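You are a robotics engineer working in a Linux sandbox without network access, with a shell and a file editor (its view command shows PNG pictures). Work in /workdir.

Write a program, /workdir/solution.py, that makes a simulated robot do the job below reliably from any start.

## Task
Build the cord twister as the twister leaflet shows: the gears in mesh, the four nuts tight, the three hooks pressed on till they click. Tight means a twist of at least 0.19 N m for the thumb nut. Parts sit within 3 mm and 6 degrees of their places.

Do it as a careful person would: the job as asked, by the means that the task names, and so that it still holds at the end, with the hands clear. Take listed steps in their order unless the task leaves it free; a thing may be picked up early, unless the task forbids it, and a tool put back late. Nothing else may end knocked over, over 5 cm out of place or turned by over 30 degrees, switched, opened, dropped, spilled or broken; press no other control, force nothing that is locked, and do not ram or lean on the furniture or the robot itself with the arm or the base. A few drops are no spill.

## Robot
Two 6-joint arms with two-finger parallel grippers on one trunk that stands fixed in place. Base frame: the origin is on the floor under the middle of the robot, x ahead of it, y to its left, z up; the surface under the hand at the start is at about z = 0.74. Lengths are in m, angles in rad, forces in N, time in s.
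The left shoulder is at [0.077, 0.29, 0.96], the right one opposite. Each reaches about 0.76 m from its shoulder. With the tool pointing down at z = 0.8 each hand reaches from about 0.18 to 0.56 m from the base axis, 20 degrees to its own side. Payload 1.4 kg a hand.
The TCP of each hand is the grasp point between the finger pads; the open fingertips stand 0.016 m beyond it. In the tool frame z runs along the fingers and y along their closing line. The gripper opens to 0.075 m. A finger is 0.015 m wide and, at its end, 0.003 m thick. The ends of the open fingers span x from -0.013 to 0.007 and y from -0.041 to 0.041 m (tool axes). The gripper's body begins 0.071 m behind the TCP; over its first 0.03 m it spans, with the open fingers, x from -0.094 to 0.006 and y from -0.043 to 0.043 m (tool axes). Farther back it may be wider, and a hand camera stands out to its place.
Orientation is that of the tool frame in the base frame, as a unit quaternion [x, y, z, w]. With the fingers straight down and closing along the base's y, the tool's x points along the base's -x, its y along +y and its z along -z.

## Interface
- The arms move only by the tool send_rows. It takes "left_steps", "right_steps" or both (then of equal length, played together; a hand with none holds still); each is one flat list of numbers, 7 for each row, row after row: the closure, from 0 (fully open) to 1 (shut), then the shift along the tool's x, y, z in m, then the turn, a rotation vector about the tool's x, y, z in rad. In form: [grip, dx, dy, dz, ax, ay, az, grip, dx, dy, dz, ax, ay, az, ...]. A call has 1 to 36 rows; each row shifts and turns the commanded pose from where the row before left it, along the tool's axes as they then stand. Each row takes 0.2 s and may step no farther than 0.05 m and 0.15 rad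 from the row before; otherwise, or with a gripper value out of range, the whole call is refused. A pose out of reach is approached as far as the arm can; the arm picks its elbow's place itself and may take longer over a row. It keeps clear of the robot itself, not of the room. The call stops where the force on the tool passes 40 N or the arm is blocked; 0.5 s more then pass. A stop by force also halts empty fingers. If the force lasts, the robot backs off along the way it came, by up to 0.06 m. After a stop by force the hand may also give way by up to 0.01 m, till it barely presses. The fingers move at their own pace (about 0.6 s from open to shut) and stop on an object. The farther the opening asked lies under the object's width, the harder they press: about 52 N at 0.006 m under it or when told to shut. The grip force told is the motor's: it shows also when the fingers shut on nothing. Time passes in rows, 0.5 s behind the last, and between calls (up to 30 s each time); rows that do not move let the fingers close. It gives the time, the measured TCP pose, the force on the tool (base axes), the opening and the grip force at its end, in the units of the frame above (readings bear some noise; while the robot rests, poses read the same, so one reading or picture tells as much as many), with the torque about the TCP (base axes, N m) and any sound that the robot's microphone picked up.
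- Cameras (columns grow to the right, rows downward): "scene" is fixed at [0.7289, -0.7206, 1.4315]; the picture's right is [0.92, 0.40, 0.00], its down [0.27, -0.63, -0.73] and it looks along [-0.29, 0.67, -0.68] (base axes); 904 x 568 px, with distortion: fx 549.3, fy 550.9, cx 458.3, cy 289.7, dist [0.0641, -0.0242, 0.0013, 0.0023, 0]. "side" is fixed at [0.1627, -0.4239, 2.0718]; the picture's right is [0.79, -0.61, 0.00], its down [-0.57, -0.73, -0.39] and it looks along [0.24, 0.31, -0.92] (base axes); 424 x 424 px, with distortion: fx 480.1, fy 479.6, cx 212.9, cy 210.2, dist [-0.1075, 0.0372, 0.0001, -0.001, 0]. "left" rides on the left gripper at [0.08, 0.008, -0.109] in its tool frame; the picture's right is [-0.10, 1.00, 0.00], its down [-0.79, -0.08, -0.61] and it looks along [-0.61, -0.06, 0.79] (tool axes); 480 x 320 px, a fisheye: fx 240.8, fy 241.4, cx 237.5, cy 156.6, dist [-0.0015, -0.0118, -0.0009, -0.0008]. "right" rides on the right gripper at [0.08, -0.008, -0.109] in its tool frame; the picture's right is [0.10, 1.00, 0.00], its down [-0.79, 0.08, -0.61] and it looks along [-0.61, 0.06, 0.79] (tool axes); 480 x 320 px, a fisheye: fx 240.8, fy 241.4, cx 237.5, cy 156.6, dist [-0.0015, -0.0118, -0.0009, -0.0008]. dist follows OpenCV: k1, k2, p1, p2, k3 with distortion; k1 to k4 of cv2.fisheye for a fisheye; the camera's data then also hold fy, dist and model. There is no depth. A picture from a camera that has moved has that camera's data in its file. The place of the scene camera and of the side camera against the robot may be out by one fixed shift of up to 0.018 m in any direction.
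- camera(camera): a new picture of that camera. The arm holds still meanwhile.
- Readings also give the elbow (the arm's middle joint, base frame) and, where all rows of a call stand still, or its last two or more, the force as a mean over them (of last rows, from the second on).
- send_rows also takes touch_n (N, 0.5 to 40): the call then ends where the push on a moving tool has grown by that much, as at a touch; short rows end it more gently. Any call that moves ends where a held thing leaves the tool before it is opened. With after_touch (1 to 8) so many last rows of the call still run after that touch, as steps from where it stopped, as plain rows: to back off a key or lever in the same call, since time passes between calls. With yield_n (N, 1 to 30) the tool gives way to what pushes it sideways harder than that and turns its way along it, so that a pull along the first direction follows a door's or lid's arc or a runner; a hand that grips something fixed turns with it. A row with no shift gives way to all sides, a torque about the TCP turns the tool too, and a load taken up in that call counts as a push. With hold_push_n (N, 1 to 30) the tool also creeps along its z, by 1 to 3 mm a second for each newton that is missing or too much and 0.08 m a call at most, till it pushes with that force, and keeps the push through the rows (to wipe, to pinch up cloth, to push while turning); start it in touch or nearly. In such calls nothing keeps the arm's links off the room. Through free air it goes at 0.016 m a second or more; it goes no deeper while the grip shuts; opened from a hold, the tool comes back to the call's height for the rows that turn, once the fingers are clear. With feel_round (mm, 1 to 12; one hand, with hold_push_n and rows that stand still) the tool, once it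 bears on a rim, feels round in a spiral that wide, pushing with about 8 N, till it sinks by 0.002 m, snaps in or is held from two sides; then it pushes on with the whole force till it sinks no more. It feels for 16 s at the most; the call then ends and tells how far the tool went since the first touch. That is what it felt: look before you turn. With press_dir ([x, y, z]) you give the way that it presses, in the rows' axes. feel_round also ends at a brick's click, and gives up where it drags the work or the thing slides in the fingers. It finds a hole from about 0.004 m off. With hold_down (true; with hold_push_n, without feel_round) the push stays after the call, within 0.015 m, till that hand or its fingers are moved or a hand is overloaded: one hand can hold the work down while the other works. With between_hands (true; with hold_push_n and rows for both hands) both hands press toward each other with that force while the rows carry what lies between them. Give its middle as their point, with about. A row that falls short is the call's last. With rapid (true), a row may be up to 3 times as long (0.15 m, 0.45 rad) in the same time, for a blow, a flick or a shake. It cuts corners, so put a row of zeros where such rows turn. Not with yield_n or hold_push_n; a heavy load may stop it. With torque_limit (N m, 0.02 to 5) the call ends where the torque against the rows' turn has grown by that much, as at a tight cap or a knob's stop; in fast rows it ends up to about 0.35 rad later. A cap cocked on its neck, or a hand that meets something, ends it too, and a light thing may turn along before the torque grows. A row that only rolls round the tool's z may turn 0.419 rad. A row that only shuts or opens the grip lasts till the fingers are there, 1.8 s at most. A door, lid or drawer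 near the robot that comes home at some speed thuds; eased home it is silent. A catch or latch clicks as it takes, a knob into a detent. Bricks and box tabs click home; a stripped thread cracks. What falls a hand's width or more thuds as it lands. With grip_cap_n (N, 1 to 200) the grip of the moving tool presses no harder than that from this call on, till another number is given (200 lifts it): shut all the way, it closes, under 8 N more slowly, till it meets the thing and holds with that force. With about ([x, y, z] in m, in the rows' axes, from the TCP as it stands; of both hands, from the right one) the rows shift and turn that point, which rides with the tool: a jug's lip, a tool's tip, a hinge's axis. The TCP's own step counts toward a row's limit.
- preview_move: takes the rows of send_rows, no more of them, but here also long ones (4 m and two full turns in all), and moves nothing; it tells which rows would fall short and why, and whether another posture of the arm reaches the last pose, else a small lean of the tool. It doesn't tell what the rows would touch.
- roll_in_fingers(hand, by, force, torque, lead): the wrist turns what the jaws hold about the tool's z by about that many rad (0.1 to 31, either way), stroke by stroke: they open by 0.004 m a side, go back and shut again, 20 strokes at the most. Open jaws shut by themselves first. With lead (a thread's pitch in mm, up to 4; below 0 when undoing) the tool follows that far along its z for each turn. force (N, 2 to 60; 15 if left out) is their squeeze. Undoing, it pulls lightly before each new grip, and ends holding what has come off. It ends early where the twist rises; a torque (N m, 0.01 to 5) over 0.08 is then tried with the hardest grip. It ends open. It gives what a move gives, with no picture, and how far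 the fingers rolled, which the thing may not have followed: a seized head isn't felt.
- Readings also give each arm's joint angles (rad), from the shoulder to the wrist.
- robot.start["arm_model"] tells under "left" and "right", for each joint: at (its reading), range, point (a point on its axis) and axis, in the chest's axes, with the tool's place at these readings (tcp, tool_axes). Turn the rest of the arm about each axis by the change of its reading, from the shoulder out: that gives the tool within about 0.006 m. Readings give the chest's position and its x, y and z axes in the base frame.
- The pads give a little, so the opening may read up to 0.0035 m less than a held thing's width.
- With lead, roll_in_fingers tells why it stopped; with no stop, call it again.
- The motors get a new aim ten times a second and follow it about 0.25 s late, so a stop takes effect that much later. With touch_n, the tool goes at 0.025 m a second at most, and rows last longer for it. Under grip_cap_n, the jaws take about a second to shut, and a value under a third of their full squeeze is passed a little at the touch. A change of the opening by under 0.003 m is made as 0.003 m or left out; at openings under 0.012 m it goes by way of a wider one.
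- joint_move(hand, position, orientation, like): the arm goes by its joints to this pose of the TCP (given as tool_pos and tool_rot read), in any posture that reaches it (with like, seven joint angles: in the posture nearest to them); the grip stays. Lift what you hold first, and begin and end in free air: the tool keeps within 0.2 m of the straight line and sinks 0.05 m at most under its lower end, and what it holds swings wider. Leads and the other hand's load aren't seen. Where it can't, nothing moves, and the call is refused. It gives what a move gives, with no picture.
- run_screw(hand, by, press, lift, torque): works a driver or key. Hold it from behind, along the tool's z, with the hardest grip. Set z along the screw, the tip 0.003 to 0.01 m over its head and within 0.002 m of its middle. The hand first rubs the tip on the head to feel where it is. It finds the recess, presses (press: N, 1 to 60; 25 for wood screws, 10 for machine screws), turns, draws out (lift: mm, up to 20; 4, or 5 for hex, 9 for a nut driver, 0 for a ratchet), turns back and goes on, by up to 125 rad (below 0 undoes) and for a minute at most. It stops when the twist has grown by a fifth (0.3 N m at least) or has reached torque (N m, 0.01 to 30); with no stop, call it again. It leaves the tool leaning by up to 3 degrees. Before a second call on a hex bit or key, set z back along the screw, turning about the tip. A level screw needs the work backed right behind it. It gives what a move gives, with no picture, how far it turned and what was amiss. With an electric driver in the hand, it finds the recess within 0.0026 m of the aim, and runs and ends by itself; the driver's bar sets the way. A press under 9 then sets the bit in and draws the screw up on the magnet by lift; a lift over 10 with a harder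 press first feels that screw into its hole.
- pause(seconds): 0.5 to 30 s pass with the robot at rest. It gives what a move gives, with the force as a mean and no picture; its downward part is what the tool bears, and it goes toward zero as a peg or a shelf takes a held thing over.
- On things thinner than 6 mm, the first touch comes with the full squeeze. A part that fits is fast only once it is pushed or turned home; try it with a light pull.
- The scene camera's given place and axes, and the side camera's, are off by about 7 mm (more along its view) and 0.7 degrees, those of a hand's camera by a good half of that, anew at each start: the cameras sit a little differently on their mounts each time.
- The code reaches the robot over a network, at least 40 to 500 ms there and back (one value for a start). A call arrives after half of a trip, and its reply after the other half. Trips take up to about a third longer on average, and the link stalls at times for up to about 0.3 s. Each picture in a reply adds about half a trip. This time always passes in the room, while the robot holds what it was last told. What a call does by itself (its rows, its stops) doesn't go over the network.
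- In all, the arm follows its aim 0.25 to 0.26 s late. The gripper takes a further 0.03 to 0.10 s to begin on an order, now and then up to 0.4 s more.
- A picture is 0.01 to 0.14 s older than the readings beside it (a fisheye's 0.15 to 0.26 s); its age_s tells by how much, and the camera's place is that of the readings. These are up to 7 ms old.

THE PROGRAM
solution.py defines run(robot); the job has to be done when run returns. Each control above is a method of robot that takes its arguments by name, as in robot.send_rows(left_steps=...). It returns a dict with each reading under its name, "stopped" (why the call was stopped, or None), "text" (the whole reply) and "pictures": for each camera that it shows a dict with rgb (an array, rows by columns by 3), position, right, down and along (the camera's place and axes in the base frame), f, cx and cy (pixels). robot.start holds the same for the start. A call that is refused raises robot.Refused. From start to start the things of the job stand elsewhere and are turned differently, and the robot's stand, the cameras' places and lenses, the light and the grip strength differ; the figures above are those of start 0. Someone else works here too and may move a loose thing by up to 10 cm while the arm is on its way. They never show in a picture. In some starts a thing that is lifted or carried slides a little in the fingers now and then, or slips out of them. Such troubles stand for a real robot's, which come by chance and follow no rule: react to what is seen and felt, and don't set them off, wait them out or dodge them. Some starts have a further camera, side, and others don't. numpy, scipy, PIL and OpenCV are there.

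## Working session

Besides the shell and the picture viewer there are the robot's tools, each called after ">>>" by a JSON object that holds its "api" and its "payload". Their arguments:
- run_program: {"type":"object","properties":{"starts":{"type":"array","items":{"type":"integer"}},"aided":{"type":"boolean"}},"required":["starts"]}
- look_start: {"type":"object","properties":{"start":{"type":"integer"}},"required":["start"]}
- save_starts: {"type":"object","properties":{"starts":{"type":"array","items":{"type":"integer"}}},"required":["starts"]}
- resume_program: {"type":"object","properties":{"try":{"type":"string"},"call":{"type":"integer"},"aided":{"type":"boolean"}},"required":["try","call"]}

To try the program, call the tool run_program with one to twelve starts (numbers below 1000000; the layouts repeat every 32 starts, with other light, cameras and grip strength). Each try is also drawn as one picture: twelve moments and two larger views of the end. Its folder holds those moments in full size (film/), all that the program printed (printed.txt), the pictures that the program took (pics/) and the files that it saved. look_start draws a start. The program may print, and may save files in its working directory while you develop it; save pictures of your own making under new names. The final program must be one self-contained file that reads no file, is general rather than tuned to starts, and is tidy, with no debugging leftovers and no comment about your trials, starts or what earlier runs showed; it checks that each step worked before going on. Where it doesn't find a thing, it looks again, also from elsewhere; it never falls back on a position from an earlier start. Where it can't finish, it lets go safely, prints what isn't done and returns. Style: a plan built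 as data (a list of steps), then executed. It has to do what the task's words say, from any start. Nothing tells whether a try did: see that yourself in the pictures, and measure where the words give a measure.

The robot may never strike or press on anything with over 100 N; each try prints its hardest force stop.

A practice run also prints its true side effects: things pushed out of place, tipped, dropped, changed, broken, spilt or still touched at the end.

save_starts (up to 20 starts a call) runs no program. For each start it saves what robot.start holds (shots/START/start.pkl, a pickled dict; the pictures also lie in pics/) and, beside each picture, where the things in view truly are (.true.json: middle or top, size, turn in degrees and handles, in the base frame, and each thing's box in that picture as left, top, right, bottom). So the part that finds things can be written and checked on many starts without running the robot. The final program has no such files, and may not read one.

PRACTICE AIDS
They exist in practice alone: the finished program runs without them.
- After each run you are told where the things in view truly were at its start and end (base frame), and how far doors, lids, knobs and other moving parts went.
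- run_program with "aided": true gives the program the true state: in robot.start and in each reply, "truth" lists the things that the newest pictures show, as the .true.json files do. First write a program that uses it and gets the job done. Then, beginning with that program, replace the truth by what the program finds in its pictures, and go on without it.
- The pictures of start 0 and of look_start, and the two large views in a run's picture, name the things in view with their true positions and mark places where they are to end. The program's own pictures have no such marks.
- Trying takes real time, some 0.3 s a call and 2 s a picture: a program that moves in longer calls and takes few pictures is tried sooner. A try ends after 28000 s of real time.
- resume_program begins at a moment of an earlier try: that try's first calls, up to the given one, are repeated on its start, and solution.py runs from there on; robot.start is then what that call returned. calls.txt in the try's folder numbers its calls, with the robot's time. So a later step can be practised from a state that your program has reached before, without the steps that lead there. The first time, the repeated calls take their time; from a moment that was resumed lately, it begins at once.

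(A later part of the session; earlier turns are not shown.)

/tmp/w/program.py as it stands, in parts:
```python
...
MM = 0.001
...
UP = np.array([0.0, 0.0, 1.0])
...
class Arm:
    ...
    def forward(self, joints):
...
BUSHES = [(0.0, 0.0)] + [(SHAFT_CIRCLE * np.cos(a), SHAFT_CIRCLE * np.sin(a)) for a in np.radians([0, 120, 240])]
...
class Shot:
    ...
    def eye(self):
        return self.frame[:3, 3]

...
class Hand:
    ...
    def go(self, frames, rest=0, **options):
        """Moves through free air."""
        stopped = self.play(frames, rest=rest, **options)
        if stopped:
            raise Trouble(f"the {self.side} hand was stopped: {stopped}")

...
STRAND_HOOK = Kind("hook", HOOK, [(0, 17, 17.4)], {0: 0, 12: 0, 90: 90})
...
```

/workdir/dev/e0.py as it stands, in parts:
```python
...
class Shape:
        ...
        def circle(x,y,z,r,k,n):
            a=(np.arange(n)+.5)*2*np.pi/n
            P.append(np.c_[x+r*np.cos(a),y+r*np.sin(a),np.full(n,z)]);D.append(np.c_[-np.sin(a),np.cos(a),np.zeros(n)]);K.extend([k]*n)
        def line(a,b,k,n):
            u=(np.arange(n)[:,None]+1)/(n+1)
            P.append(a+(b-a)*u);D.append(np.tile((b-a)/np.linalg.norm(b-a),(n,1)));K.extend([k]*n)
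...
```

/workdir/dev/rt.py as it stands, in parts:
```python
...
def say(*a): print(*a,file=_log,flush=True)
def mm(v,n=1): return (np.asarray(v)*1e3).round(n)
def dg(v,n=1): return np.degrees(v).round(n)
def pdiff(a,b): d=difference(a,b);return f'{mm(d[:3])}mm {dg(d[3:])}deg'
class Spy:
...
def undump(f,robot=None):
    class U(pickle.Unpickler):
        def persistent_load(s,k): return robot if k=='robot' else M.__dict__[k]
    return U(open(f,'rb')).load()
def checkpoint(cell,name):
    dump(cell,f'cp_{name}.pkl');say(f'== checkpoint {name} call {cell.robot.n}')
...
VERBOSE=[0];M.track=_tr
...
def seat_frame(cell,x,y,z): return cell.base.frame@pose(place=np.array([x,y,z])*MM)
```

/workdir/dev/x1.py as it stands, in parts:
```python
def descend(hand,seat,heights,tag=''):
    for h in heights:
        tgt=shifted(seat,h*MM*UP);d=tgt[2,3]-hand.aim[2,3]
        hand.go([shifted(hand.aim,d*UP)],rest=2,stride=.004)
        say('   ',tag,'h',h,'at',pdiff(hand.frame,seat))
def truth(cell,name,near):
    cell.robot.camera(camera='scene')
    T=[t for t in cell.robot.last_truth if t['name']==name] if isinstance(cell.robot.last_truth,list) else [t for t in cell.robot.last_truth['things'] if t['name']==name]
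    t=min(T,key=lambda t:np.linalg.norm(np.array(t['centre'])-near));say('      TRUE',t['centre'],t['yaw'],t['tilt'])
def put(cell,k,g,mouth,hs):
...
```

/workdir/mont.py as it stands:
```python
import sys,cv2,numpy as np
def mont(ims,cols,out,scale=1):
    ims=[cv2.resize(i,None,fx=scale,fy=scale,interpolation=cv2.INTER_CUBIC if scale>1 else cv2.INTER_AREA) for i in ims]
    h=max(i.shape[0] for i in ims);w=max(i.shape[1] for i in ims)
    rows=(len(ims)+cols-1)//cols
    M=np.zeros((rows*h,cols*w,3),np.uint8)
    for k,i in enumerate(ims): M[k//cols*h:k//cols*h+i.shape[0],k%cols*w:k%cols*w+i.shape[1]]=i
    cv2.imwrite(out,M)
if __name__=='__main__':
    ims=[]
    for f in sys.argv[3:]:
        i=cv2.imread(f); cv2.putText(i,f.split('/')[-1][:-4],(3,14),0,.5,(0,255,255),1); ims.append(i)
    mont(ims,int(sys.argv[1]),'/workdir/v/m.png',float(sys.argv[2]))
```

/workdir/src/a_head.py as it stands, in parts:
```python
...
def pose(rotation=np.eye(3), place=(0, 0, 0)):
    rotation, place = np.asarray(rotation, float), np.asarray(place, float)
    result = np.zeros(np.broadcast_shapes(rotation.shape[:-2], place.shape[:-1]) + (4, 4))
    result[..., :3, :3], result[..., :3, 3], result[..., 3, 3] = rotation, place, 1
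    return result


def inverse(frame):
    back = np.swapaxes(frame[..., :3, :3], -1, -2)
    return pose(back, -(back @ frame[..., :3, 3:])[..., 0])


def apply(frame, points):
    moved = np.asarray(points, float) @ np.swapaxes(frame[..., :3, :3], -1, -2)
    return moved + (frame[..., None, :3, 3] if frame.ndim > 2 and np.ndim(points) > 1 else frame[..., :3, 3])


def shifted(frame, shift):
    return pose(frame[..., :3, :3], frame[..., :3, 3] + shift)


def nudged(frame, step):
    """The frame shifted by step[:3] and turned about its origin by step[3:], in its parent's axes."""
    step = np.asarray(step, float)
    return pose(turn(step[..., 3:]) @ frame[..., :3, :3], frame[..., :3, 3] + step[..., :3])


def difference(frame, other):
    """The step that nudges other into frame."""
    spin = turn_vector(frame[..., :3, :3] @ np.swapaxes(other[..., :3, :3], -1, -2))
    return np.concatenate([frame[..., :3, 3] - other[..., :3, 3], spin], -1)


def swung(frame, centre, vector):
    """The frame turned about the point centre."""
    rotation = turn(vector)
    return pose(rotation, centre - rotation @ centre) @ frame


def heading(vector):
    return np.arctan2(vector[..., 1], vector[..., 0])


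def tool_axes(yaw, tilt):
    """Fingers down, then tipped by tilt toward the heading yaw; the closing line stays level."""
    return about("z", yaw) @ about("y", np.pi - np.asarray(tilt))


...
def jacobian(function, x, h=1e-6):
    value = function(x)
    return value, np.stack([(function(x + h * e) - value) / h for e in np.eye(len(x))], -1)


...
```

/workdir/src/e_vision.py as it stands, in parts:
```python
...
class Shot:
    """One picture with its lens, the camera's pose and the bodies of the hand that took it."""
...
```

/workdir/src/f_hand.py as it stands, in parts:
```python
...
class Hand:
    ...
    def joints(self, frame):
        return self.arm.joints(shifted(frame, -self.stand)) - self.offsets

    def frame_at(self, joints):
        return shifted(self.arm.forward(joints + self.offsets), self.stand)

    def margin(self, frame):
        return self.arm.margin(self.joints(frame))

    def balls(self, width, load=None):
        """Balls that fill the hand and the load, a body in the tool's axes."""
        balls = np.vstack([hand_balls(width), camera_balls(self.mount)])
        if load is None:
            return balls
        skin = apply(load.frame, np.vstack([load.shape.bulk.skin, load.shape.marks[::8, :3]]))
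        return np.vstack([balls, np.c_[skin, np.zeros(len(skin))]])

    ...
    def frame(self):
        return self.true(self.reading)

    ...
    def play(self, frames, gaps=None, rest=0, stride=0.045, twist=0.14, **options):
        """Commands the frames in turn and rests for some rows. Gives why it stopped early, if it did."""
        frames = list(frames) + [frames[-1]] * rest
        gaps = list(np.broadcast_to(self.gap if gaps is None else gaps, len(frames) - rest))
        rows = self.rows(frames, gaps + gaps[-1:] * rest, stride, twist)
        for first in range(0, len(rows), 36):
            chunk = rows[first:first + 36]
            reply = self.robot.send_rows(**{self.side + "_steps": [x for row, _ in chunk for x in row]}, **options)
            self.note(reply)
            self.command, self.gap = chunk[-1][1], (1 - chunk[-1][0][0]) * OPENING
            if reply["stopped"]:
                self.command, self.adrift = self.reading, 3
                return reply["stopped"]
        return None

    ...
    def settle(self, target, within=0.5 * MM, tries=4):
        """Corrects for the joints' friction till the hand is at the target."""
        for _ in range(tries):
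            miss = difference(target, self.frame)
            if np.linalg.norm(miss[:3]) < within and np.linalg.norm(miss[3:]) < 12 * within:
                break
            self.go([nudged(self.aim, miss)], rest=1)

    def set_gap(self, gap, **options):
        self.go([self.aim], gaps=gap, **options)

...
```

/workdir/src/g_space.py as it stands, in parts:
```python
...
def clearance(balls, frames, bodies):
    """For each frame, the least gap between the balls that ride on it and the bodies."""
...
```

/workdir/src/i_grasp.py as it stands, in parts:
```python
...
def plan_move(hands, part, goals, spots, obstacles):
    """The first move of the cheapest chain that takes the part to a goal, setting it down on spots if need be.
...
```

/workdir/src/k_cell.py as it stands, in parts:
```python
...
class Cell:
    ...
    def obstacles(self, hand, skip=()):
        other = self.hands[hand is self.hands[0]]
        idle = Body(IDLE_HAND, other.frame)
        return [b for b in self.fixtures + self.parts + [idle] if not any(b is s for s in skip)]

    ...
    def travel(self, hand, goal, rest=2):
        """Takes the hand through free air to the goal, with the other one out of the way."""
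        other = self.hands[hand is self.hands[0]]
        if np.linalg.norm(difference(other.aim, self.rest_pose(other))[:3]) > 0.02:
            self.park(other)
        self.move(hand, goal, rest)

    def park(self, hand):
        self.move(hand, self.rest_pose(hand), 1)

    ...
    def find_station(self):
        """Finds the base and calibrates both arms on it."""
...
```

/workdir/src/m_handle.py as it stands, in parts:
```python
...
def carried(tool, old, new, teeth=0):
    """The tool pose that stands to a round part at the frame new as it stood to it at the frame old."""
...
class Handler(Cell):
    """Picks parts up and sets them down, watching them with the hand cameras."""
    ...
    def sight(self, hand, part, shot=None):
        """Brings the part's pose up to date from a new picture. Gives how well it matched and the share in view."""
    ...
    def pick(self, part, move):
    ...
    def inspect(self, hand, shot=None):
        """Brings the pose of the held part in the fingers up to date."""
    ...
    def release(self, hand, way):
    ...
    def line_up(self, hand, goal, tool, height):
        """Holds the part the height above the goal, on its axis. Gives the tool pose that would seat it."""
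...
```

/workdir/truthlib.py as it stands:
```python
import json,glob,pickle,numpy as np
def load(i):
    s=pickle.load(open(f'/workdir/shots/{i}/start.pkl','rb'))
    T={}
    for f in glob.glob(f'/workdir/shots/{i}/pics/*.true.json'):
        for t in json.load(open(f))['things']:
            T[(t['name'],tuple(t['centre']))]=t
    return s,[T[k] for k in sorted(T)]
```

```bash
cd /workdir; cat > solution.py <<'E'
exec(open('/workdir/dev/rt.py').read());exec(open('/workdir/dev/x1.py').read())
def run(robot):
    robot=Spy(robot,534);cell=undump('/workdir/runs/016_start5/cp_hooks.pkl',robot);VERBOSE[0]=2
    p=[p for p in cell.parts if p.kind is STRAND_HOOK][2];G=seat_frame(cell,*BUSHES[3],42)
    m=plan_move(cell.hands,p,[(G,0)],[],lambda h:cell.obstacles(h,[p]));hand=m.hand
    cell.pick(p,m)
    tool=carried(m.put,m.put@hand.load.frame,m.goal)
    cell.travel(hand,shifted(tool,25*MM*UP),rest=3)
    seat=cell.line_up(hand,m.goal,tool,19*MM)
    checkpoint(cell,'over')
    for h in np.arange(14,-22,-2):
        descend(hand,seat,[h])
        if 'click' in hand.reply['text'] or hand.force[2]>33: break
    cell.inspect(hand);truth(cell,'strand hook',G[:3,3])
    descend(hand,seat,[0])
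    cell.release(hand,m.put_way);p.fitted=True;cell.sight(hand,p);say('   result',pdiff(p.frame,G));truth(cell,'strand hook',G[:3,3])
    checkpoint(cell,'hook')
E
```

```text
(no output)
```

>>> {"api": "resume_program", "payload": {"try": "016_start5", "call": 534, "aided": true}}

```text
start 5: the program ran to its end; ended at 961 s after 47 calls; force stops 0; side effects: none; picture: runs/017_start5/film.png
truly, at the start (base frame, m): drive gear middle [0.539, 0.395, 0.783], turned 103.0 degrees; small gear middle [0.415, 0.29, 0.8], turned -90.0 degrees; small gear middle [0.355, 0.29, 0.8], turned -90.0 degrees; small gear middle [0.295, 0.29, 0.8], turned -90.0 degrees; spacer middle [0.373, -0.033, 0.766], turned 15.0 degrees; spacer middle [0.323, -0.025, 0.766], turned -96.0 degrees; spacer middle [0.312, -0.184, 0.766], turned 34.0 degrees; spacer middle [0.307, -0.138, 0.766], turned 159.0 degrees; gear cover middle [0.472, -0.107, 0.775], turned -90.0 degrees; thumb nut middle [0.322, 0.023, 0.755], turned -70.0 degrees; thumb nut middle [0.229, 0.132, 0.751], turned 63.0 degrees; thumb nut middle [0.341, -0.265, 0.747], turned 42.0 degrees; thumb nut middle [0.396, -0.224, 0.747], turned -178.0 degrees; strand hook middle [0.257, 0.218, 0.756], turned 117.0 degrees; strand hook middle [0.284, 0.355, 0.756], turned -38.0 degrees; strand hook middle [0.274, 0.396, 0.756], turned 25.0 degrees
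truly, at the end (base frame, m): drive gear middle [0.44, 0.115, 0.791], turned 87.0 degrees; small gear middle [0.481, 0.114, 0.805], turned -107.0 degrees; small gear middle [0.42, 0.15, 0.805], turned -114.0 degrees; small gear middle [0.42, 0.08, 0.805], turned -122.0 degrees; spacer middle [0.498, 0.173, 0.796], turned 39.0 degrees; spacer middle [0.498, 0.057, 0.796], turned -71.0 degrees; spacer middle [0.382, 0.057, 0.796], turned -8.0 degrees; spacer middle [0.383, 0.174, 0.796], turned -161.0 degrees; gear cover middle [0.44, 0.115, 0.825], turned -91.0 degrees; thumb nut middle [0.382, 0.057, 0.825], turned -96.0 degrees; thumb nut middle [0.228, 0.132, 0.75], turned 60.0 degrees; thumb nut middle [0.341, -0.265, 0.747], turned 42.0 degrees; thumb nut middle [0.396, -0.224, 0.747], turned -178.0 degrees; strand hook middle [0.258, 0.218, 0.756], turned 117.0 degrees; strand hook middle [0.285, 0.355, 0.756], turned -38.0 degrees; strand hook middle [0.426, 0.077, 0.847], turned -66.0 degrees
```

```bash
cd /workdir; grep -v "send_rows . 2 \|camera" runs/017_start5/log.txt | sed 's/send_rows//' | cut -c1-170
```

```text
#535 t=895.7  l 16  p=[278.  386.5 803.9] F=[0.0, -0.1, -0.1] T=[-0.02, -0.03, 0.0] w=27.4 g=0.1 
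    track0 HOOK sc 0.36 sh 0.86 moved [ 1.7 -0.5 -2.1]mm [-0.2  0.2 -0. ]deg sd [0.3 0.5 2.1] at [286.9 377.2 754. ]
#537 t=898.6  l 7  p=[279.2 387.  767. ] F=[-0.5, 0.1, 1.1] T=[0.02, 0.01, 0.01] w=27.4 g=0.1 
    track1 HOOK sc 0.29 sh 0.87 moved [-0.5  0.4  0.1]mm [-0.2  0.2 -0.2]deg sd [0.3 0.5 1.7] at [286.4 377.6 754. ]
#544 t=907.0  l 3  p=[279.5 385.1 765.8] F=[0.8, 0.8, 1.7] T=[0.0, 0.0, -0.01] w=16.6 g=53.7 
#545 t=909.2  l 7  p=[279.9 384.9 800.2] F=[0.0, 0.0, -1.0] T=[-0.02, 0.0, 0.01] w=16.6 g=53.5 
    track2 HOOK sc 0.49 sh 0.81 moved [-0.6 -0.1 -0.2]mm [-6.   0.1 -2.1]deg sd [0.5 0.2 0.7] at [ 9.  -0.1 16. ]
#547 t=916.6  l 29  p=[415.   86.4 848.3] F=[0.2, 0.0, 0.1] T=[0.0, 0.01, 0.0] w=16.6 g=53.9 
    track3 HOOK sc 0.48 sh 0.81 moved [-0.2  0.   0.1]mm [-0.1  0.2 -0.2]deg sd [0.5 0.2 0.7] at [ 8.9 -0.1 16.1]
    track4 BASE sc 0.48 sh 0.33 moved [1.2 0.1 0.4]mm [ 0.  -0.   0.1]deg sd [0.5 0.3 0.3] at [445.3 110.5 776.4]
    track5 HOOK sc 0.50 sh 0.81 moved [-0.1 -0.   0.1]mm [-0.3  0.1 -0.2]deg sd [0.5 0.2 0.7] at [ 8.8 -0.1 16.2]
    track6 BASE sc 0.50 sh 0.44 moved [1.2 0.2 0.5]mm [-0.2 -0.   0.2]deg sd [0.5 0.2 0.2] at [445.3 110.7 776.5]
== checkpoint over call 556
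#557 t=928.4  l 4  p=[416.6  86.7 835.4] F=[-0.3, 0.3, 1.1] T=[-0.02, -0.01, -0.01] w=16.6 g=53.9 
     h 14 at [ 0.2 -0.  12.3]mm [0.1 0.1 0.2]deg
#558 t=929.8  l 3  p=[416.6  86.6 834.2] F=[0.2, 0.7, 0.7] T=[0.04, 0.02, 0.01] w=16.6 g=53.9 
     h 12 at [ 0.2 -0.1 11.1]mm [0.1 0.1 0.2]deg
#559 t=931.2  l 3  p=[417.   85.5 833.6] F=[-0.3, 0.9, 0.5] T=[-0.01, -0.03, -0.01] w=16.6 g=53.5 
     h 10 at [ 0.5 -1.2 10.6]mm [-0.1 -0.2 -0. ]deg
#560 t=932.7  l 3  p=[417.7  85.2 833.4] F=[-1.6, 0.6, 2.4] T=[-0.02, 0.02, 0.05] w=16.6 g=53.6 
     h 8 at [ 1.2 -1.5 10.4]mm [-0.3 -0.5  0.1]deg
#561 t=934.1  l 3  p=[417.8  84.8 833.2] F=[-3.9, 1.5, 5.9] T=[0.05, 0.06, -0.01] w=16.6 g=53.9 
     h 6 at [ 1.2 -1.9 10.2]mm [-0.5 -0.6  0.1]deg
#562 t=935.6  l 3  p=[418.1  84.8 832.9] F=[-5.7, 2.6, 6.2] T=[0.04, 0.01, -0.01] w=16.6 g=54.1 
     h 4 at [ 1.5 -1.8  9.9]mm [-0.8 -1.2  0.1]deg
#563 t=937.0  l 3  p=[419.2  84.7 832.3] F=[-7.3, 3.3, 7.0] T=[0.05, 0.04, -0.04] w=16.6 g=53.8 
     h 2 at [ 2.5 -1.9  9.4]mm [-1.  -1.5  0.2]deg
#564 t=938.5  l 3  p=[419.8  84.6 832.1] F=[-7.6, 3.5, 7.5] T=[-0.01, 0.08, 0.0] w=16.6 g=53.9 
     h 0 at [ 3.1 -2.   9.2]mm [-1.1 -1.7  0.2]deg
#565 t=939.9  l 3  p=[420.4  83.5 831.7] F=[-7.7, 3.9, 6.7] T=[0.0, 0.07, 0.03] w=16.6 g=53.9 
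     h -2 at [ 3.6 -3.   8.8]mm [-1.4 -2.2  0.2]deg
#566 t=941.4  l 3  p=[420.9  83.3 831.3] F=[-7.1, 3.4, 8.0] T=[0.05, 0.06, 0.0] w=16.6 g=53.5 
     h -4 at [ 4.1 -3.2  8.4]mm [-1.5 -2.4  0.2]deg
#567 t=942.8  l 3  p=[421.6  83.4 830.7] F=[-6.8, 3.8, 8.5] T=[0.01, 0.03, 0.01] w=16.6 g=54.1 
     h -6 at [ 4.7 -3.   7.8]mm [-1.7 -2.8  0.1]deg
#568 t=944.2  l 3  p=[422.1  82.4 830.1] F=[-7.8, 3.8, 7.7] T=[0.05, 0.02, 0.0] w=16.6 g=53.9 
     h -8 at [ 5.2 -4.   7.3]mm [-1.9 -3.   0.1]deg
#569 t=945.7  l 3  p=[422.9  82.5 829.3] F=[-7.2, 3.9, 8.0] T=[0.02, 0.02, -0.04] w=16.6 g=54.1 
     h -10 at [ 5.9 -3.9  6.5]mm [-2.  -3.3  0.1]deg
#570 t=947.1  l 3  p=[423.1  81.8 829. ] F=[-6.7, 4.1, 8.0] T=[0.01, 0.04, 0.04] w=16.6 g=54.3 
     h -12 at [ 6.1 -4.6  6.2]mm [-2.2 -3.6  0. ]deg
#571 t=948.5  l 3  p=[423.9  80.9 828. ] F=[-7.4, 4.2, 8.9] T=[-0.02, 0.04, 0.0] w=16.6 g=54.1 
     h -14 at [ 6.8 -5.5  5.2]mm [-2.4 -3.8  0.1]deg
#572 t=950.0  l 3  p=[424.4  81.2 827.6] F=[-6.3, 3.5, 8.6] T=[0.01, 0.07, 0.0] w=16.6 g=54.3 
     h -16 at [ 7.3 -5.1  4.8]mm [-2.6 -4.2  0.2]deg
#573 t=951.4  l 3  p=[425.2  81.  827.1] F=[-7.3, 3.9, 8.7] T=[0.03, 0.05, 0.01] w=16.6 g=54.0 
     h -18 at [ 8.  -5.3  4.3]mm [-2.8 -4.4  0.2]deg
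#574 t=952.9  l 3  p=[425.5  80.3 826. ] F=[-5.7, 3.6, 9.0] T=[0.07, 0.03, -0.02] w=16.6 g=54.6 
     h -20 at [ 8.2 -6.   3.3]mm [-3.1 -5.   0.1]deg
    track7 HOOK sc 0.00 sh 0.00 moved [0. 0. 0.]mm [0. 0. 0.]deg sd [0.6 0.2 0.8] at [ 8.8 -0.1 16.2]
      TRUE [0.431, 0.074, 0.847] -64.0 30
#577 t=956.2  l 7  p=[421.1  82.9 832.1] F=[7.1, -3.1, -3.3] T=[0.0, -0.06, -0.01] w=16.6 g=53.7 
     h 0 at [ 4.3 -3.6  9.2]mm [-1.4 -2.   0.1]deg
#579 t=959.9  l 7  p=[415.8  85.4 858.9] F=[0.5, 1.1, -1.0] T=[0.01, 0.0, -0.01] w=27.6 g=0.0 
    track8 HOOK sc 0.34 sh 0.85 moved [-2.2  0.8  0.1]mm [-1.3  1.1  0.1]deg sd [1.9 1.3 0.2] at [427.3  72.9 828.5]
   result [ 3.9 -2.8 10.5]mm [ -2.    3.7 157.4]deg
      TRUE [0.426, 0.077, 0.847] -66.0 20
== checkpoint hook call 581
```

```bash
cd /workdir; cat >> dev/rt.py <<'E'
def klog(hand):
    q=hand.arm.joints(hand.reading);dq=hand.arm.joints(hand.command)-q
    _,J=jacobian(lambda s:difference(hand.arm.forward(q+s),hand.arm.forward(q)),np.zeros(6))
    tau=J.T@np.r_[hand.force,hand.reply[hand.side+'_ft_torque']]
    print(*dq,*tau,file=open('k.txt','a'))
E
cat > solution.py <<'E'
exec(open('/workdir/dev/rt.py').read());exec(open('/workdir/dev/x1.py').read())
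def run(robot):
    robot=Spy(robot,528);cell=undump('/workdir/runs/013_start5/cp_tight.pkl',robot);VERBOSE[0]=2
    hand=cell.hands[0];p=cell.parts[-1]
    A=tool_axes(heading(p.frame[:3,3]-hand.arm.root),.1);T=pose(A,p.frame[:3,3]+[0,0,.0105]-A@[0,0,.009])
    hand.go([shifted(T,.01*UP),T],rest=1);hand.set_gap(0,rest=1)
    for k,a in enumerate([.005,.005,.004,.04,.04,.03]):
        for s in(.5,1,0,-.5,-1,0):
            hand.go([nudged(T,np.eye(6)[k]*a*s)],rest=2);klog(hand)
    hand.set_gap(.034,rest=1);hand.go([shifted(T,.03*UP)])
E
```

```text
(no output)
```

>>> {"api": "resume_program", "payload": {"try": "013_start5", "call": 528, "aided": true}}

```text
start 5: the program ran to its end; ended at 937 s after 40 calls; force stops 0; side effects: none; picture: runs/018_start5/film.png
truly, at the start (base frame, m): drive gear middle [0.539, 0.395, 0.783], turned 103.0 degrees; small gear middle [0.415, 0.29, 0.8], turned -90.0 degrees; small gear middle [0.355, 0.29, 0.8], turned -90.0 degrees; small gear middle [0.295, 0.29, 0.8], turned -90.0 degrees; spacer middle [0.373, -0.033, 0.766], turned 15.0 degrees; spacer middle [0.323, -0.025, 0.766], turned -96.0 degrees; spacer middle [0.312, -0.184, 0.766], turned 34.0 degrees; spacer middle [0.307, -0.138, 0.766], turned 159.0 degrees; gear cover middle [0.472, -0.107, 0.775], turned -90.0 degrees; thumb nut middle [0.322, 0.023, 0.755], turned -70.0 degrees; thumb nut middle [0.229, 0.132, 0.751], turned 63.0 degrees; thumb nut middle [0.341, -0.265, 0.747], turned 42.0 degrees; thumb nut middle [0.396, -0.224, 0.747], turned -178.0 degrees; strand hook middle [0.257, 0.218, 0.756], turned 117.0 degrees; strand hook middle [0.284, 0.355, 0.756], turned -38.0 degrees; strand hook middle [0.274, 0.396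, 0.756], turned 25.0 degrees
truly, at the end (base frame, m): drive gear middle [0.44, 0.115, 0.791], turned 91.0 degrees; small gear middle [0.48, 0.115, 0.805], turned -112.0 degrees; small gear middle [0.42, 0.15, 0.805], turned -114.0 degrees; small gear middle [0.419, 0.08, 0.805], turned -123.0 degrees; spacer middle [0.498, 0.173, 0.796], turned 39.0 degrees; spacer middle [0.497, 0.057, 0.796], turned -71.0 degrees; spacer middle [0.381, 0.058, 0.796], turned -8.0 degrees; spacer middle [0.382, 0.174, 0.796], turned -161.0 degrees; gear cover middle [0.439, 0.116, 0.825], turned -91.0 degrees; thumb nut middle [0.381, 0.057, 0.825], turned -104.0 degrees; thumb nut middle [0.228, 0.133, 0.75], turned 61.0 degrees; thumb nut middle [0.341, -0.265, 0.747], turned 42.0 degrees; thumb nut middle [0.396, -0.224, 0.747], turned -178.0 degrees; strand hook middle [0.257, 0.218, 0.756], turned 117.0 degrees; strand hook middle [0.284, 0.355, 0.756], turned -38.0 degrees; strand hook middle [0.274, 0.397, 0.756], turned 25.0 degrees
```

```bash
cd /workdir; python3 -c "
import numpy as np
d=np.loadtxt('runs/018_start5/k.txt')
for i in range(6):
    k,b=np.polyfit(d[:,i],d[:,6+i],1);print(i,k.round(1),b.round(2),np.std(d[:,6+i]).round(2),np.std(d[:,6+i]-k*d[:,i]).round(3))
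"; sed -n 3,40p runs/018_start5/log.txt | cut -d' ' -f6- | cut -c1-100 | head -20
```

```text
0 -150.4 0.09 0.37 0.246
1 31.7 -0.21 0.96 0.957
2 -96.1 -0.17 0.87 0.704
3 -2.6 0.02 0.4 0.398
4 -5.5 -0.1 0.1 0.096
5 -7.0 -0.0 0.08 0.056
 p=[382.8  62.4 835.6] F=[-2.6, 0.9, 0.0] T=[0.03, -0.14, 0.12] w=22.8 g=54.5 
 p=[383.1  62.5 835.5] F=[-2.4, 0.4, 1.2] T=[0.11, -0.13, 0.14] w=22.8 g=54.0 
 p=[381.8  61.2 835.7] F=[1.1, -1.2, 2.1] T=[-0.02, 0.1, 0.17] w=22.8 g=53.9 
 p=[381.1  60.8 835.5] F=[2.8, -0.1, 2.1] T=[-0.24, 0.26, 0.2] w=22.8 g=54.3 
 p=[380.6  60.7 835.3] F=[3.6, -0.7, 3.5] T=[-0.15, 0.16, 0.1] w=22.8 g=53.8 
 p=[381.7  61.8 835.7] F=[-0.4, 0.0, 1.1] T=[-0.16, 0.09, 0.08] w=22.4 g=53.9 
 p=[381.9  62.7 835.3] F=[1.0, -0.5, 0.2] T=[-0.21, 0.21, 0.09] w=22.4 g=53.7 
 p=[382.2  63.5 835.4] F=[1.5, -1.6, 0.4] T=[-0.1, 0.19, 0.07] w=22.4 g=53.9 
 p=[380.9  61.3 835.5] F=[-2.0, 1.2, -0.6] T=[-0.11, 0.1, 0.12] w=22.4 g=53.7 
 p=[380.7  60.8 835.6] F=[-0.9, 2.6, -0.4] T=[-0.21, 0.24, 0.19] w=22.4 g=53.7 
 p=[380.7  60.4 835.6] F=[1.1, 1.0, 6.9] T=[-0.16, 0.04, 0.17] w=22.4 g=54.3 
 p=[381.3  61.7 835.6] F=[1.9, -1.3, 2.0] T=[-0.09, 0.31, 0.02] w=22.4 g=54.0 
 p=[381.3  61.6 835.9] F=[0.7, -0.6, -2.3] T=[-0.09, 0.13, 0.04] w=22.4 g=53.8 
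 p=[381.5  62.  836.1] F=[-1.3, 0.6, -6.1] T=[-0.01, 0.05, 0.04] w=22.4 g=54.0 
 p=[381.4  61.8 835.5] F=[-0.6, 0.9, 0.1] T=[-0.12, 0.0, -0.05] w=22.4 g=53.9 
 p=[381.3  61.9 835.2] F=[1.1, -0.6, 4.5] T=[-0.08, 0.01, 0.04] w=22.4 g=54.7 
 p=[381.6  62.1 834.7] F=[-0.3, 0.0, 6.8] T=[-0.09, 0.1, 0.03] w=22.4 g=53.9 
 p=[381.7  61.9 835.3] F=[-2.4, 0.7, 0.4] T=[0.06, -0.11, 0.01] w=22.4 g=53.9 
 p=[380.8  61.2 835.6] F=[-2.0, 2.8, 0.2] T=[-0.27, 0.11, 0.03] w=22.4 g=54.4 
 p=[380.7  61.  835.7] F=[-0.6, 2.7, -0.1] T=[-0.43, 0.21, 0.05] w=22.4 g=53.9 
```

```bash
cd /workdir; python3 -c "
import numpy as np
np.set_printoptions(precision=2,suppress=True,linewidth=200)
d=np.loadtxt('runs/018_start5/k.txt');d[:,:6]*=57.3
print(d[[1,4,7,10,13,16,19,22,25,28,31,34]])
for i in range(6): print(i,np.corrcoef(d[:,i],d[:,6+i])[0,1].round(2))
"
```

```text
[[ 0.12 -0.22  0.08 -0.72  0.11  0.96 -0.3  -0.23  0.41  0.53 -0.01 -0.18]
 [-0.21 -0.21  0.21  0.76 -0.04  0.7   0.74 -1.7  -1.78 -0.67  0.06 -0.05]
 [ 0.08 -0.07 -0.02  0.68  0.46  1.04 -0.09 -0.33 -0.69 -0.42 -0.26 -0.1 ]
 [-0.21 -0.18  0.05 -0.63 -0.22  0.48  0.75 -2.72 -1.57  0.1   0.1  -0.11]
 [ 0.03 -0.4  -0.33  0.62 -0.12  0.62 -0.08  2.53  1.76  0.19 -0.09 -0.06]
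 [-0.03  0.13  0.35 -0.55 -0.01  0.56 -0.04 -2.53 -1.31  0.29 -0.16 -0.04]
 [-0.18  0.27 -0.6   0.63  1.    0.19  0.77  0.21  0.61  0.41 -0.17  0.01]
 [ 0.13 -0.31  0.34 -0.32 -0.69  0.51 -0.68 -0.69 -0.59 -0.14  0.12 -0.01]
 [ 0.1  -0.03 -0.01  0.05 -0.55  0.48 -0.32  1.07  1.18  0.45  0.01 -0.07]
 [-0.17  0.07 -0.24  0.19  1.    0.05  0.5  -0.11 -0.63 -0.38 -0.13  0.06]
 [ 0.18 -0.02 -0.1   0.12  0.01 -1.06  0.09  0.28  0.28  0.13 -0.18  0.14]
 [-0.07 -0.05 -0.05  0.08 -0.05  1.72  0.07 -0.13 -0.3  -0.2  -0.05 -0.26]]
0 -0.75
1 0.11
2 -0.58
3 -0.05
4 -0.36
5 -0.7
```

```bash
cd /workdir; cat > solution.py <<'E'
exec(open('/workdir/dev/rt.py').read());exec(open('/workdir/dev/x1.py').read())
def run(robot):
    robot=Spy(robot,528);cell=undump('/workdir/runs/013_start5/cp_tight.pkl',robot);VERBOSE[0]=2
    hand=cell.hands[0];p=cell.parts[-1]
    for tilt in (1.1,.6):
        A=tool_axes(heading(p.frame[:3,3]-hand.arm.root),tilt);T=pose(A,p.frame[:3,3]+[0,0,.0115]-A@[0,0,.005])
        say(hand.margin(T),clearance(hand.balls(.034),T[None],cell.obstacles(hand,[p])))
        cell.travel(hand,shifted(T,.03*UP));hand.go([shifted(T,.01*UP),T],rest=1);hand.settle(T);hand.set_gap(0,rest=1);T=hand.aim
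        for d in(0,2,4,7,10,14,18,23,28,14,0):
            if hand.play([shifted(T,-d*MM*UP)],rest=2): break
            klog(hand);say('   at',d,pdiff(hand.frame,T))
        hand.set_gap(.034,rest=1);hand.go([shifted(T,.03*UP)])
E
```

```text
(no output)
```

>>> {"api": "resume_program", "payload": {"try": "013_start5", "call": 528, "aided": true}}

```text
start 5: the program ran to its end; ended at 920 s after 28 calls; force stops 2, the hardest at 48 N; side effects: none; picture: runs/019_start5/film.png
truly, at the start (base frame, m): drive gear middle [0.539, 0.395, 0.783], turned 103.0 degrees; small gear middle [0.415, 0.29, 0.8], turned -90.0 degrees; small gear middle [0.355, 0.29, 0.8], turned -90.0 degrees; small gear middle [0.295, 0.29, 0.8], turned -90.0 degrees; spacer middle [0.373, -0.033, 0.766], turned 15.0 degrees; spacer middle [0.323, -0.025, 0.766], turned -96.0 degrees; spacer middle [0.312, -0.184, 0.766], turned 34.0 degrees; spacer middle [0.307, -0.138, 0.766], turned 159.0 degrees; gear cover middle [0.472, -0.107, 0.775], turned -90.0 degrees; thumb nut middle [0.322, 0.023, 0.755], turned -70.0 degrees; thumb nut middle [0.229, 0.132, 0.751], turned 63.0 degrees; thumb nut middle [0.341, -0.265, 0.747], turned 42.0 degrees; thumb nut middle [0.396, -0.224, 0.747], turned -178.0 degrees; strand hook middle [0.257, 0.218, 0.756], turned 117.0 degrees; strand hook middle [0.284, 0.355, 0.756], turned -38.0 degrees; strand hook middle [0.274, 0.396, 0.756], turned 25.0 degrees
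truly, at the end (base frame, m): drive gear middle [0.44, 0.115, 0.791], turned 91.0 degrees; small gear middle [0.481, 0.115, 0.805], turned -111.0 degrees; small gear middle [0.42, 0.15, 0.805], turned -113.0 degrees; small gear middle [0.42, 0.08, 0.805], turned -123.0 degrees; spacer middle [0.498, 0.173, 0.796], turned 40.0 degrees; spacer middle [0.499, 0.057, 0.796], turned -70.0 degrees; spacer middle [0.382, 0.057, 0.796], turned -8.0 degrees; spacer middle [0.382, 0.173, 0.796], turned -161.0 degrees; gear cover middle [0.44, 0.115, 0.825], turned -90.0 degrees; thumb nut middle [0.382, 0.056, 0.825], turned -97.0 degrees; thumb nut middle [0.228, 0.132, 0.75], turned 60.0 degrees; thumb nut middle [0.341, -0.265, 0.747], turned 42.0 degrees; thumb nut middle [0.396, -0.224, 0.747], turned -178.0 degrees; strand hook middle [0.258, 0.217, 0.756], turned 117.0 degrees; strand hook middle [0.285, 0.355, 0.756], turned -38.0 degrees; strand hook middle [0.274, 0.396, 0.756], turned 25.0 degrees
```

```bash
cd /workdir; python3 -c "
import numpy as np
np.set_printoptions(precision=2,suppress=True,linewidth=200)
d=np.loadtxt('runs/019_start5/k.txt');d[:,:6]*=57.3
print(d[:,[1,2,3,7,8,9]])
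"; grep -B1 "  at " runs/019_start5/log.txt | grep -v "^--" | paste - - | sed 's/.*F=/F=/; s/g=.*at/ at/' | cut -c1-150
```

```text
[[-0.24 -0.04  2.21 -0.73 -0.04 -0.21]
 [-0.03 -0.12  2.35 -2.39  0.12 -0.58]
 [ 0.02 -0.29  2.93 -3.72  1.82 -0.52]
 [ 0.45 -0.55  3.26 -4.07  2.39 -0.49]
 [ 0.47  1.08 -1.25 -7.51 -2.71  0.37]
 [ 0.51  1.2  -1.55 -8.35 -3.05  0.4 ]
 [ 0.6   1.24 -1.78 -7.91 -2.46  0.61]
 [ 0.86  1.33 -2.17 -9.64 -2.93  0.73]]
F=[-1.3, 1.4, 2.5] T=[0.01, -0.05, 0.05] w=22.6  at 0 [ 3.8 -3.3  5.6]mm [-1.2 -1.5 -0.1]deg
F=[-5.7, 3.8, 8.9] T=[0.03, 0.04, -0.04] w=22.4  at 2 [ 3.7 -3.8  5. ]mm [-1.3 -1.8  0. ]deg
F=[-13.9, 9.0, 15.6] T=[0.01, -0.09, 0.08] w=22.4  at 4 [ 4.5 -3.6  4.6]mm [-1.7 -2.1  0. ]deg
F=[-15.9, 11.1, 17.7] T=[0.04, -0.05, 0.04] w=22.4  at 7 [ 4.9 -3.2  4.3]mm [-1.9 -2.5  0.1]deg
F=[-9.3, 5.5, 23.6] T=[0.07, 0.07, 0.03] w=22.2  at 0 [ 2.2 -2.6  6.6]mm [-0.4 -0.1 -0.1]deg
F=[-9.3, 7.1, 26.3] T=[0.04, 0.14, 0.04] w=22.2  at 2 [ 1.9 -2.6  5. ]mm [-0.2 -0.  -0.1]deg
F=[-10.3, 7.3, 25.3] T=[0.01, 0.04, 0.02] w=22.2  at 4 [ 1.6 -2.3  3.4]mm [-0.2  0.1 -0.1]deg
F=[-13.1, 8.5, 30.8] T=[-0.04, 0.0, 0.03] w=22.2  at 7 [ 1.6 -2.   2. ]mm [-0.1  0.1  0. ]deg
```

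```bash
cd /workdir; cat >> dev/x1.py <<'E'
KJ=np.array([200,550,200,12,12,12.])
def yield_step(hand,point,force):
    q=hand.joints(hand.frame);local=apply(inverse(hand.frame),point)
    _,J=jacobian(lambda s:apply(hand.frame_at(q+s),local),np.zeros(6))
    return -(J.T@force)/KJ
E
cat > solution.py <<'E'
exec(open('/workdir/dev/rt.py').read());exec(open('/workdir/dev/x1.py').read())
def run(robot):
    robot=Spy(robot,556);cell=undump('/workdir/runs/017_start5/cp_over.pkl',robot);VERBOSE[0]=2
    hand=cell.hands[0];G=seat_frame(cell,*BUSHES[3],42);p=hand.part
    seat=shifted(hand.frame,-19*MM*UP);seat=shifted(seat,(G[2,3]-(seat@hand.load.frame)[2,3])*UP)
    descend(hand,seat,[14,11,9])
    ref=hand.frame;m0=(ref@hand.load.frame)[:3,3]
    for F in [3,4,5,6,7,8,9,10,12,14,16,18,20,22,24,26,28,30]:
        mouth=(hand.frame@hand.load.frame)[:3,3];drift=(mouth-m0)*[1,1,0]
        e=np.array([0,0,F])+drift*1000-hand.force
        aim=hand.frame_at(hand.joints(hand.aim)+yield_step(hand,mouth,e*[.6,.6,.8]))
        aim=swung(aim,mouth,.7*difference(ref,hand.frame)[3:])
        if hand.play([aim],rest=2,stride=.01,twist=.04): break
        say('    F',F,'at',pdiff(hand.frame,seat),'aim',pdiff(hand.aim,seat))
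        if 'click' in hand.reply['text']: break
    truth(cell,'strand hook',G[:3,3])
    hand.go([hand.frame],rest=2,stride=.01,twist=.04)
    cell.inspect(hand)
    cell.release(hand,UP);p.fitted=True;cell.sight(hand,p);say('   result',pdiff(p.frame,G));truth(cell,'strand hook',G[:3,3])
    checkpoint(cell,'hook')
E
```

```text
(no output)
```

>>> {"api": "resume_program", "payload": {"try": "017_start5", "call": 556, "aided": true}}

```text
start 5: the program ran to its end; ended at 965 s after 27 calls; force stops 0; side effects: none; picture: runs/020_start5/film.png
truly, at the start (base frame, m): drive gear middle [0.539, 0.395, 0.783], turned 103.0 degrees; small gear middle [0.415, 0.29, 0.8], turned -90.0 degrees; small gear middle [0.355, 0.29, 0.8], turned -90.0 degrees; small gear middle [0.295, 0.29, 0.8], turned -90.0 degrees; spacer middle [0.373, -0.033, 0.766], turned 15.0 degrees; spacer middle [0.323, -0.025, 0.766], turned -96.0 degrees; spacer middle [0.312, -0.184, 0.766], turned 34.0 degrees; spacer middle [0.307, -0.138, 0.766], turned 159.0 degrees; gear cover middle [0.472, -0.107, 0.775], turned -90.0 degrees; thumb nut middle [0.322, 0.023, 0.755], turned -70.0 degrees; thumb nut middle [0.229, 0.132, 0.751], turned 63.0 degrees; thumb nut middle [0.341, -0.265, 0.747], turned 42.0 degrees; thumb nut middle [0.396, -0.224, 0.747], turned -178.0 degrees; strand hook middle [0.257, 0.218, 0.756], turned 117.0 degrees; strand hook middle [0.284, 0.355, 0.756], turned -38.0 degrees; strand hook middle [0.274, 0.396, 0.756], turned 25.0 degrees
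truly, at the end (base frame, m): drive gear middle [0.44, 0.115, 0.791], turned 90.0 degrees; small gear middle [0.48, 0.115, 0.805], turned -111.0 degrees; small gear middle [0.42, 0.15, 0.805], turned -114.0 degrees; small gear middle [0.419, 0.08, 0.805], turned -125.0 degrees; spacer middle [0.498, 0.173, 0.796], turned 39.0 degrees; spacer middle [0.497, 0.057, 0.796], turned -71.0 degrees; spacer middle [0.381, 0.058, 0.796], turned -8.0 degrees; spacer middle [0.382, 0.174, 0.796], turned -161.0 degrees; gear cover middle [0.439, 0.116, 0.825], turned -91.0 degrees; thumb nut middle [0.381, 0.057, 0.825], turned -96.0 degrees; thumb nut middle [0.228, 0.133, 0.75], turned 61.0 degrees; thumb nut middle [0.341, -0.265, 0.747], turned 42.0 degrees; thumb nut middle [0.396, -0.224, 0.747], turned -178.0 degrees; strand hook middle [0.257, 0.218, 0.756], turned 117.0 degrees; strand hook middle [0.284, 0.355, 0.756], turned -38.0 degrees; strand hook middle [0.419, 0.08, 0.842], turned -63.0 degrees
```

```bash
cd /workdir; sed 's/.*F=/F=/; s/g=[0-9.]*//' runs/020_start5/log.txt | paste -sd' ' | sed 's/F=/\nF=/g; s/  */ /g' | cut -c1-250
```

```text
F=[1.0, -0.7, -0.1] T=[0.01, 0.02, -0.01] w=16.6 h 14 at [-0.3 0.3 11.7]mm [ 0.3 0.7 -0.2]deg 
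F=[-1.6, 0.7, 1.3] T=[0.03, 0.0, -0.02] w=16.6 h 11 at [ 0.4 -0.7 10.9]mm [ 0. 0.3 -0.3]deg 
F=[-1.8, 1.4, 3.5] T=[0.0, 0.0, -0.01] w=16.6 h 9 at [ 0.6 -1.9 10.8]mm [-0.2 -0. -0.4]deg 
F=[-0.1, 0.7, 0.4] T=[-0.04, -0.02, 0.01] w=16.6 F 3 at [ 0.9 -0.8 10.8]mm [-0.1 -0.2 -0.2]deg aim [-2. 0.2 6.8]mm [ 0.3 0.9 -0.1]deg 
F=[2.8, -1.7, 0.0] T=[0.0, -0.01, -0.01] w=16.6 F 4 at [-2.8 0.5 4.6]mm [ 0.5 1.3 -0.7]deg aim [-10.5 3.9 -6.7]mm [ 1.9 4.1 -0.6]deg 
F=[3.7, -2.5, 2.5] T=[-0.04, -0.02, -0.01] w=16.6 F 5 at [-3.7 0.4 4.1]mm [ 0. 0.5 -0.7]deg aim [-12.4 4.4 -11. ]mm [ 2. 4.1 -0.5]deg 
F=[1.1, 1.0, 2.1] T=[-0.03, -0.07, 0.0] w=16.6 F 6 at [-3.1 -0.7 3.4]mm [-0. 0.6 -0.6]deg aim [-8.9 2.5 -7.1]mm [ 1.3 2.8 -0.2]deg 
F=[1.0, -2.0, 5.2] T=[-0.03, -0.03, -0.01] w=16.6 F 7 at [-1.6 2.4 2.2]mm [0.2 0.5 0.3]deg aim [-11.8 10.5 -17.2]mm [3.3 4.3 1.2]deg 
F=[1.7, -1.0, 4.3] T=[-0.01, -0.08, 0.04] w=16.6 F 8 at [-3.4 -1. 2. ]mm [-0.2 0.3 -0.8]deg aim [-15. 2.7 -16.7]mm [ 1.9 4.5 -1.3]deg 
F=[2.4, -0.6, 3.5] T=[-0.07, -0.11, 0.01] w=16.6 F 9 at [-3.1 0.4 1.7]mm [-0.2 -0. -0.4]deg aim [-17. 7.5 -23.3]mm [ 3.3 5.5 -0.3]deg 
F=[1.9, -1.3, 6.4] T=[-0.07, -0.08, -0.01] w=16.6 F 10 at [-3.7 1.1 0.4]mm [ 0.3 0.5 -0.3]deg aim [-23.3 13.1 -34.6]mm [5.1 8.1 0. ]deg 
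F=[-0.5, 0.1, 10.4] T=[-0.04, -0.08, 0.01] w=16.6 F 12 at [-3.2 0.1 -1.2]mm [ 0.2 0.4 -0.4]deg aim [-27.4 14.3 -41. ]mm [ 5.6 9.3 -0.3]deg 
F=[-0.5, -0.5, 10.7] T=[-0.05, -0.08, -0.01] w=16.6 F 14 at [-2.3 1.4 -2. ]mm [ 0.1 0.1 -0.3]deg aim [-30.9 16.7 -46.7]mm [ 6.2 10.4 -0.3]deg 
F=[-1.2, 1.9, 14.6] T=[-0.07, -0.09, 0.07] w=16.6 heard: snap F 16 at [-3.4 0.8 -4.2]mm [ 0.1 0.4 -0.6]deg aim [-41.6 18. -57.4]mm [ 7.1 13.5 -1.4]deg 
F=[-2.5, 1.5, 16.5] T=[0.03, -0.08, -0.04] w=16.6 F 18 at [-4.8 1.6 -5.9]mm [ 0.2 0.7 -0.6]deg aim [-45.5 22.3 -63.7]mm [ 8.1 14.6 -0.8]deg 
F=[-1.5, 1.3, 18.0] T=[-0.03, -0.1, -0.03] w=16.6 F 20 at [-5.8 1.2 -7.5]mm [ 0.2 0.5 -0.6]deg aim [-49.6 24.3 -69.3]mm [ 8.6 15.6 -0.7]deg 
F=[-0.8, 1.0, 18.5] T=[-0.02, -0.07, -0.06] w=16.6 F 22 at [-6.2 2.4 -9.2]mm [-0.2 0.2 -0.3]deg aim [-51.6 28. -73.9]mm [ 9.4 16.2 -0.2]deg 
F=[-0.9, 0.1, 19.2] T=[-0.04, -0.16, -0.03] w=16.6 F 24 at [ -6.4 2.7 -11.1]mm [ 0.2 0.5 -0.1]deg aim [-56.5 31.8 -80.2]mm [10.6 17.7 -0.1]deg 
F=[-1.7, 0.7, 21.4] T=[-0.06, -0.21, 0.01] w=16.6 F 26 at [ -6.1 3.4 -11.9]mm [ 0.3 0.4 -0.5]deg aim [-64.8 35.4 -88.9]mm [11.6 19.9 -0.6]deg 
F=[-0.1, 0.6, 2.6] T=[-0.08, -0.01, 0.04] w=16.6 stops so far: 1 | stopped in row 4 (left hand): the arm was blocked; the commanded pose is now the measured one #577 camera scene TRUE [0.419, 0.08, 0.842] -63.0 0 
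F=[0.0, 0.2, 2.4] T=[-0.04, -0.05, -0.01] w=16.6 stops so far: 1 #579 camera left track0 HOOK sc 0.34 sh 0.23 moved [-0. -0. 0.1]mm [ 0.1 0. -0.1]deg sd [0.6 0.2 0.7] at [ 8.7 -0.1 16.2] 
F=[-0.1, 0.6, 1.1] T=[-0.01, -0.08, -0.01] w=27.6 stops so far: 1 
F=[0.6, -0.8, -0.3] T=[-0.02, 0.01, -0.03] w=27.6 stops so far: 1 #582 camera left track1 HOOK sc 0.55 sh 0.59 moved [-0.5 0.3 0.4]mm [ 0.1 0.5 -0.2]deg sd [2. 1.4 0.6] at [424.6 74. 819. ] result [ 1.3 -1.6 0.9]mm [ -3.9 2.5 156.8]deg #583 camera sc
```

```bash
cd /workdir
python3 - <<'E'
import truthlib,numpy as np,cv2
im=np.full((520,1100,3),255,np.uint8)
col={'drive gear':(0,0,255),'small gear':(200,200,0),'spacer':(0,0,0),'thumb nut':(0,160,220),'strand hook':(255,0,255),'gear cover':(0,160,0)}
for i in range(32):
    st,T=truthlib.load(i);cv=np.array([t for t in T if t['name']=='gear cover'][0]['centre']);b=cv+[-.032,.222,0]
    for t in T:
        c=np.array(t['centre'])
        cv2.circle(im,(int(275-c[1]*450),int(480-c[0]*550)),2,col[t['name']],-1)
        c=c-b;cv2.circle(im,(int(825-c[1]*600),int(230-c[0]*600)),2,col[t['name']],-1)
    cv2.drawMarker(im,(int(275-b[1]*450),int(480-b[0]*550)),(255,0,0),0,7)
    print(i,b[:2].round(2),len(T),end=' | ')
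for x in(.2,.4,.6,.8): cv2.line(im,(0,int(480-x*550)),(550,int(480-x*550)),(200,200,200))
for y in(-.4,0,.4): cv2.line(im,(int(275-y*450),0),(int(275-y*450),520),(200,200,200))
cv2.rectangle(im,(825-192,230-75),(825+193,230+123),(200,200,200));cv2.rectangle(im,(825-47,230-47),(825+47,230+47),(255,0,0))
cv2.imwrite('v/a.png',im)
E
```

```text
0 [ 0.54 -0.04] 16 | 1 [0.59 0.06] 16 | 2 [0.54 0.16] 16 | 3 [0.59 0.12] 16 | 4 [0.59 0.12] 16 | 5 [0.44 0.12] 16 | 6 [0.54 0.12] 16 | 7 [0.49 0.12] 16 | 8 [0.54 0.12] 16 | 9 [ 0.54 -0.04] 16 | 10 [0.54 0.02] 16 | 11 [0.59 0.12] 16 | 12 [0.49 0.02] 16 | 13 [0.54 0.12] 16 | 14 [0.54 0.06] 16 | 15 [0.59 0.12] 16 | 16 [0.49 0.16] 16 | 17 [0.54 0.02] 16 | 18 [0.49 0.02] 16 | 19 [0.59 0.12] 16 | 20 [0.54 0.06] 16 | 21 [0.59 0.12] 16 | 22 [0.49 0.02] 16 | 23 [0.49 0.12] 16 | 24 [0.59 0.06] 16 | 25 [0.54 0.06] 16 | 26 [0.64 0.12] 16 | 27 [0.59 0.02] 16 | 28 [0.59 0.12] 16 | 29 [0.49 0.06] 16 | 30 [0.64 0.06] 16 | 31 [0.54 0.06] 16 | 
```

View /workdir/v/a.png

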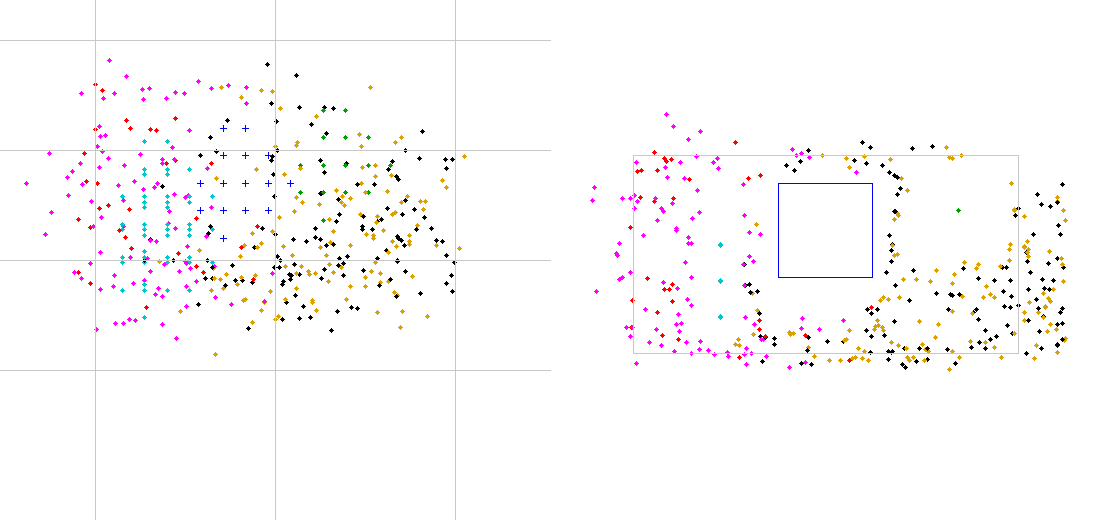

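```bash
cd /workdir; cat > solution.py <<'E'
exec(open('/workdir/dev/rt.py').read())
def run(robot):
    robot=Spy(robot);cell=Handler(robot)
    cell.find_station()
    for h in cell.hands: cell.park(h)
    cell.scene=Shot(robot.camera(camera='scene')['pictures']['scene'])
    checkpoint(cell,'cal');print(mm(cell.base.frame[:3,3]),dg(heading(cell.base.frame[:3,0])))
E
```

```text
(no output)
```

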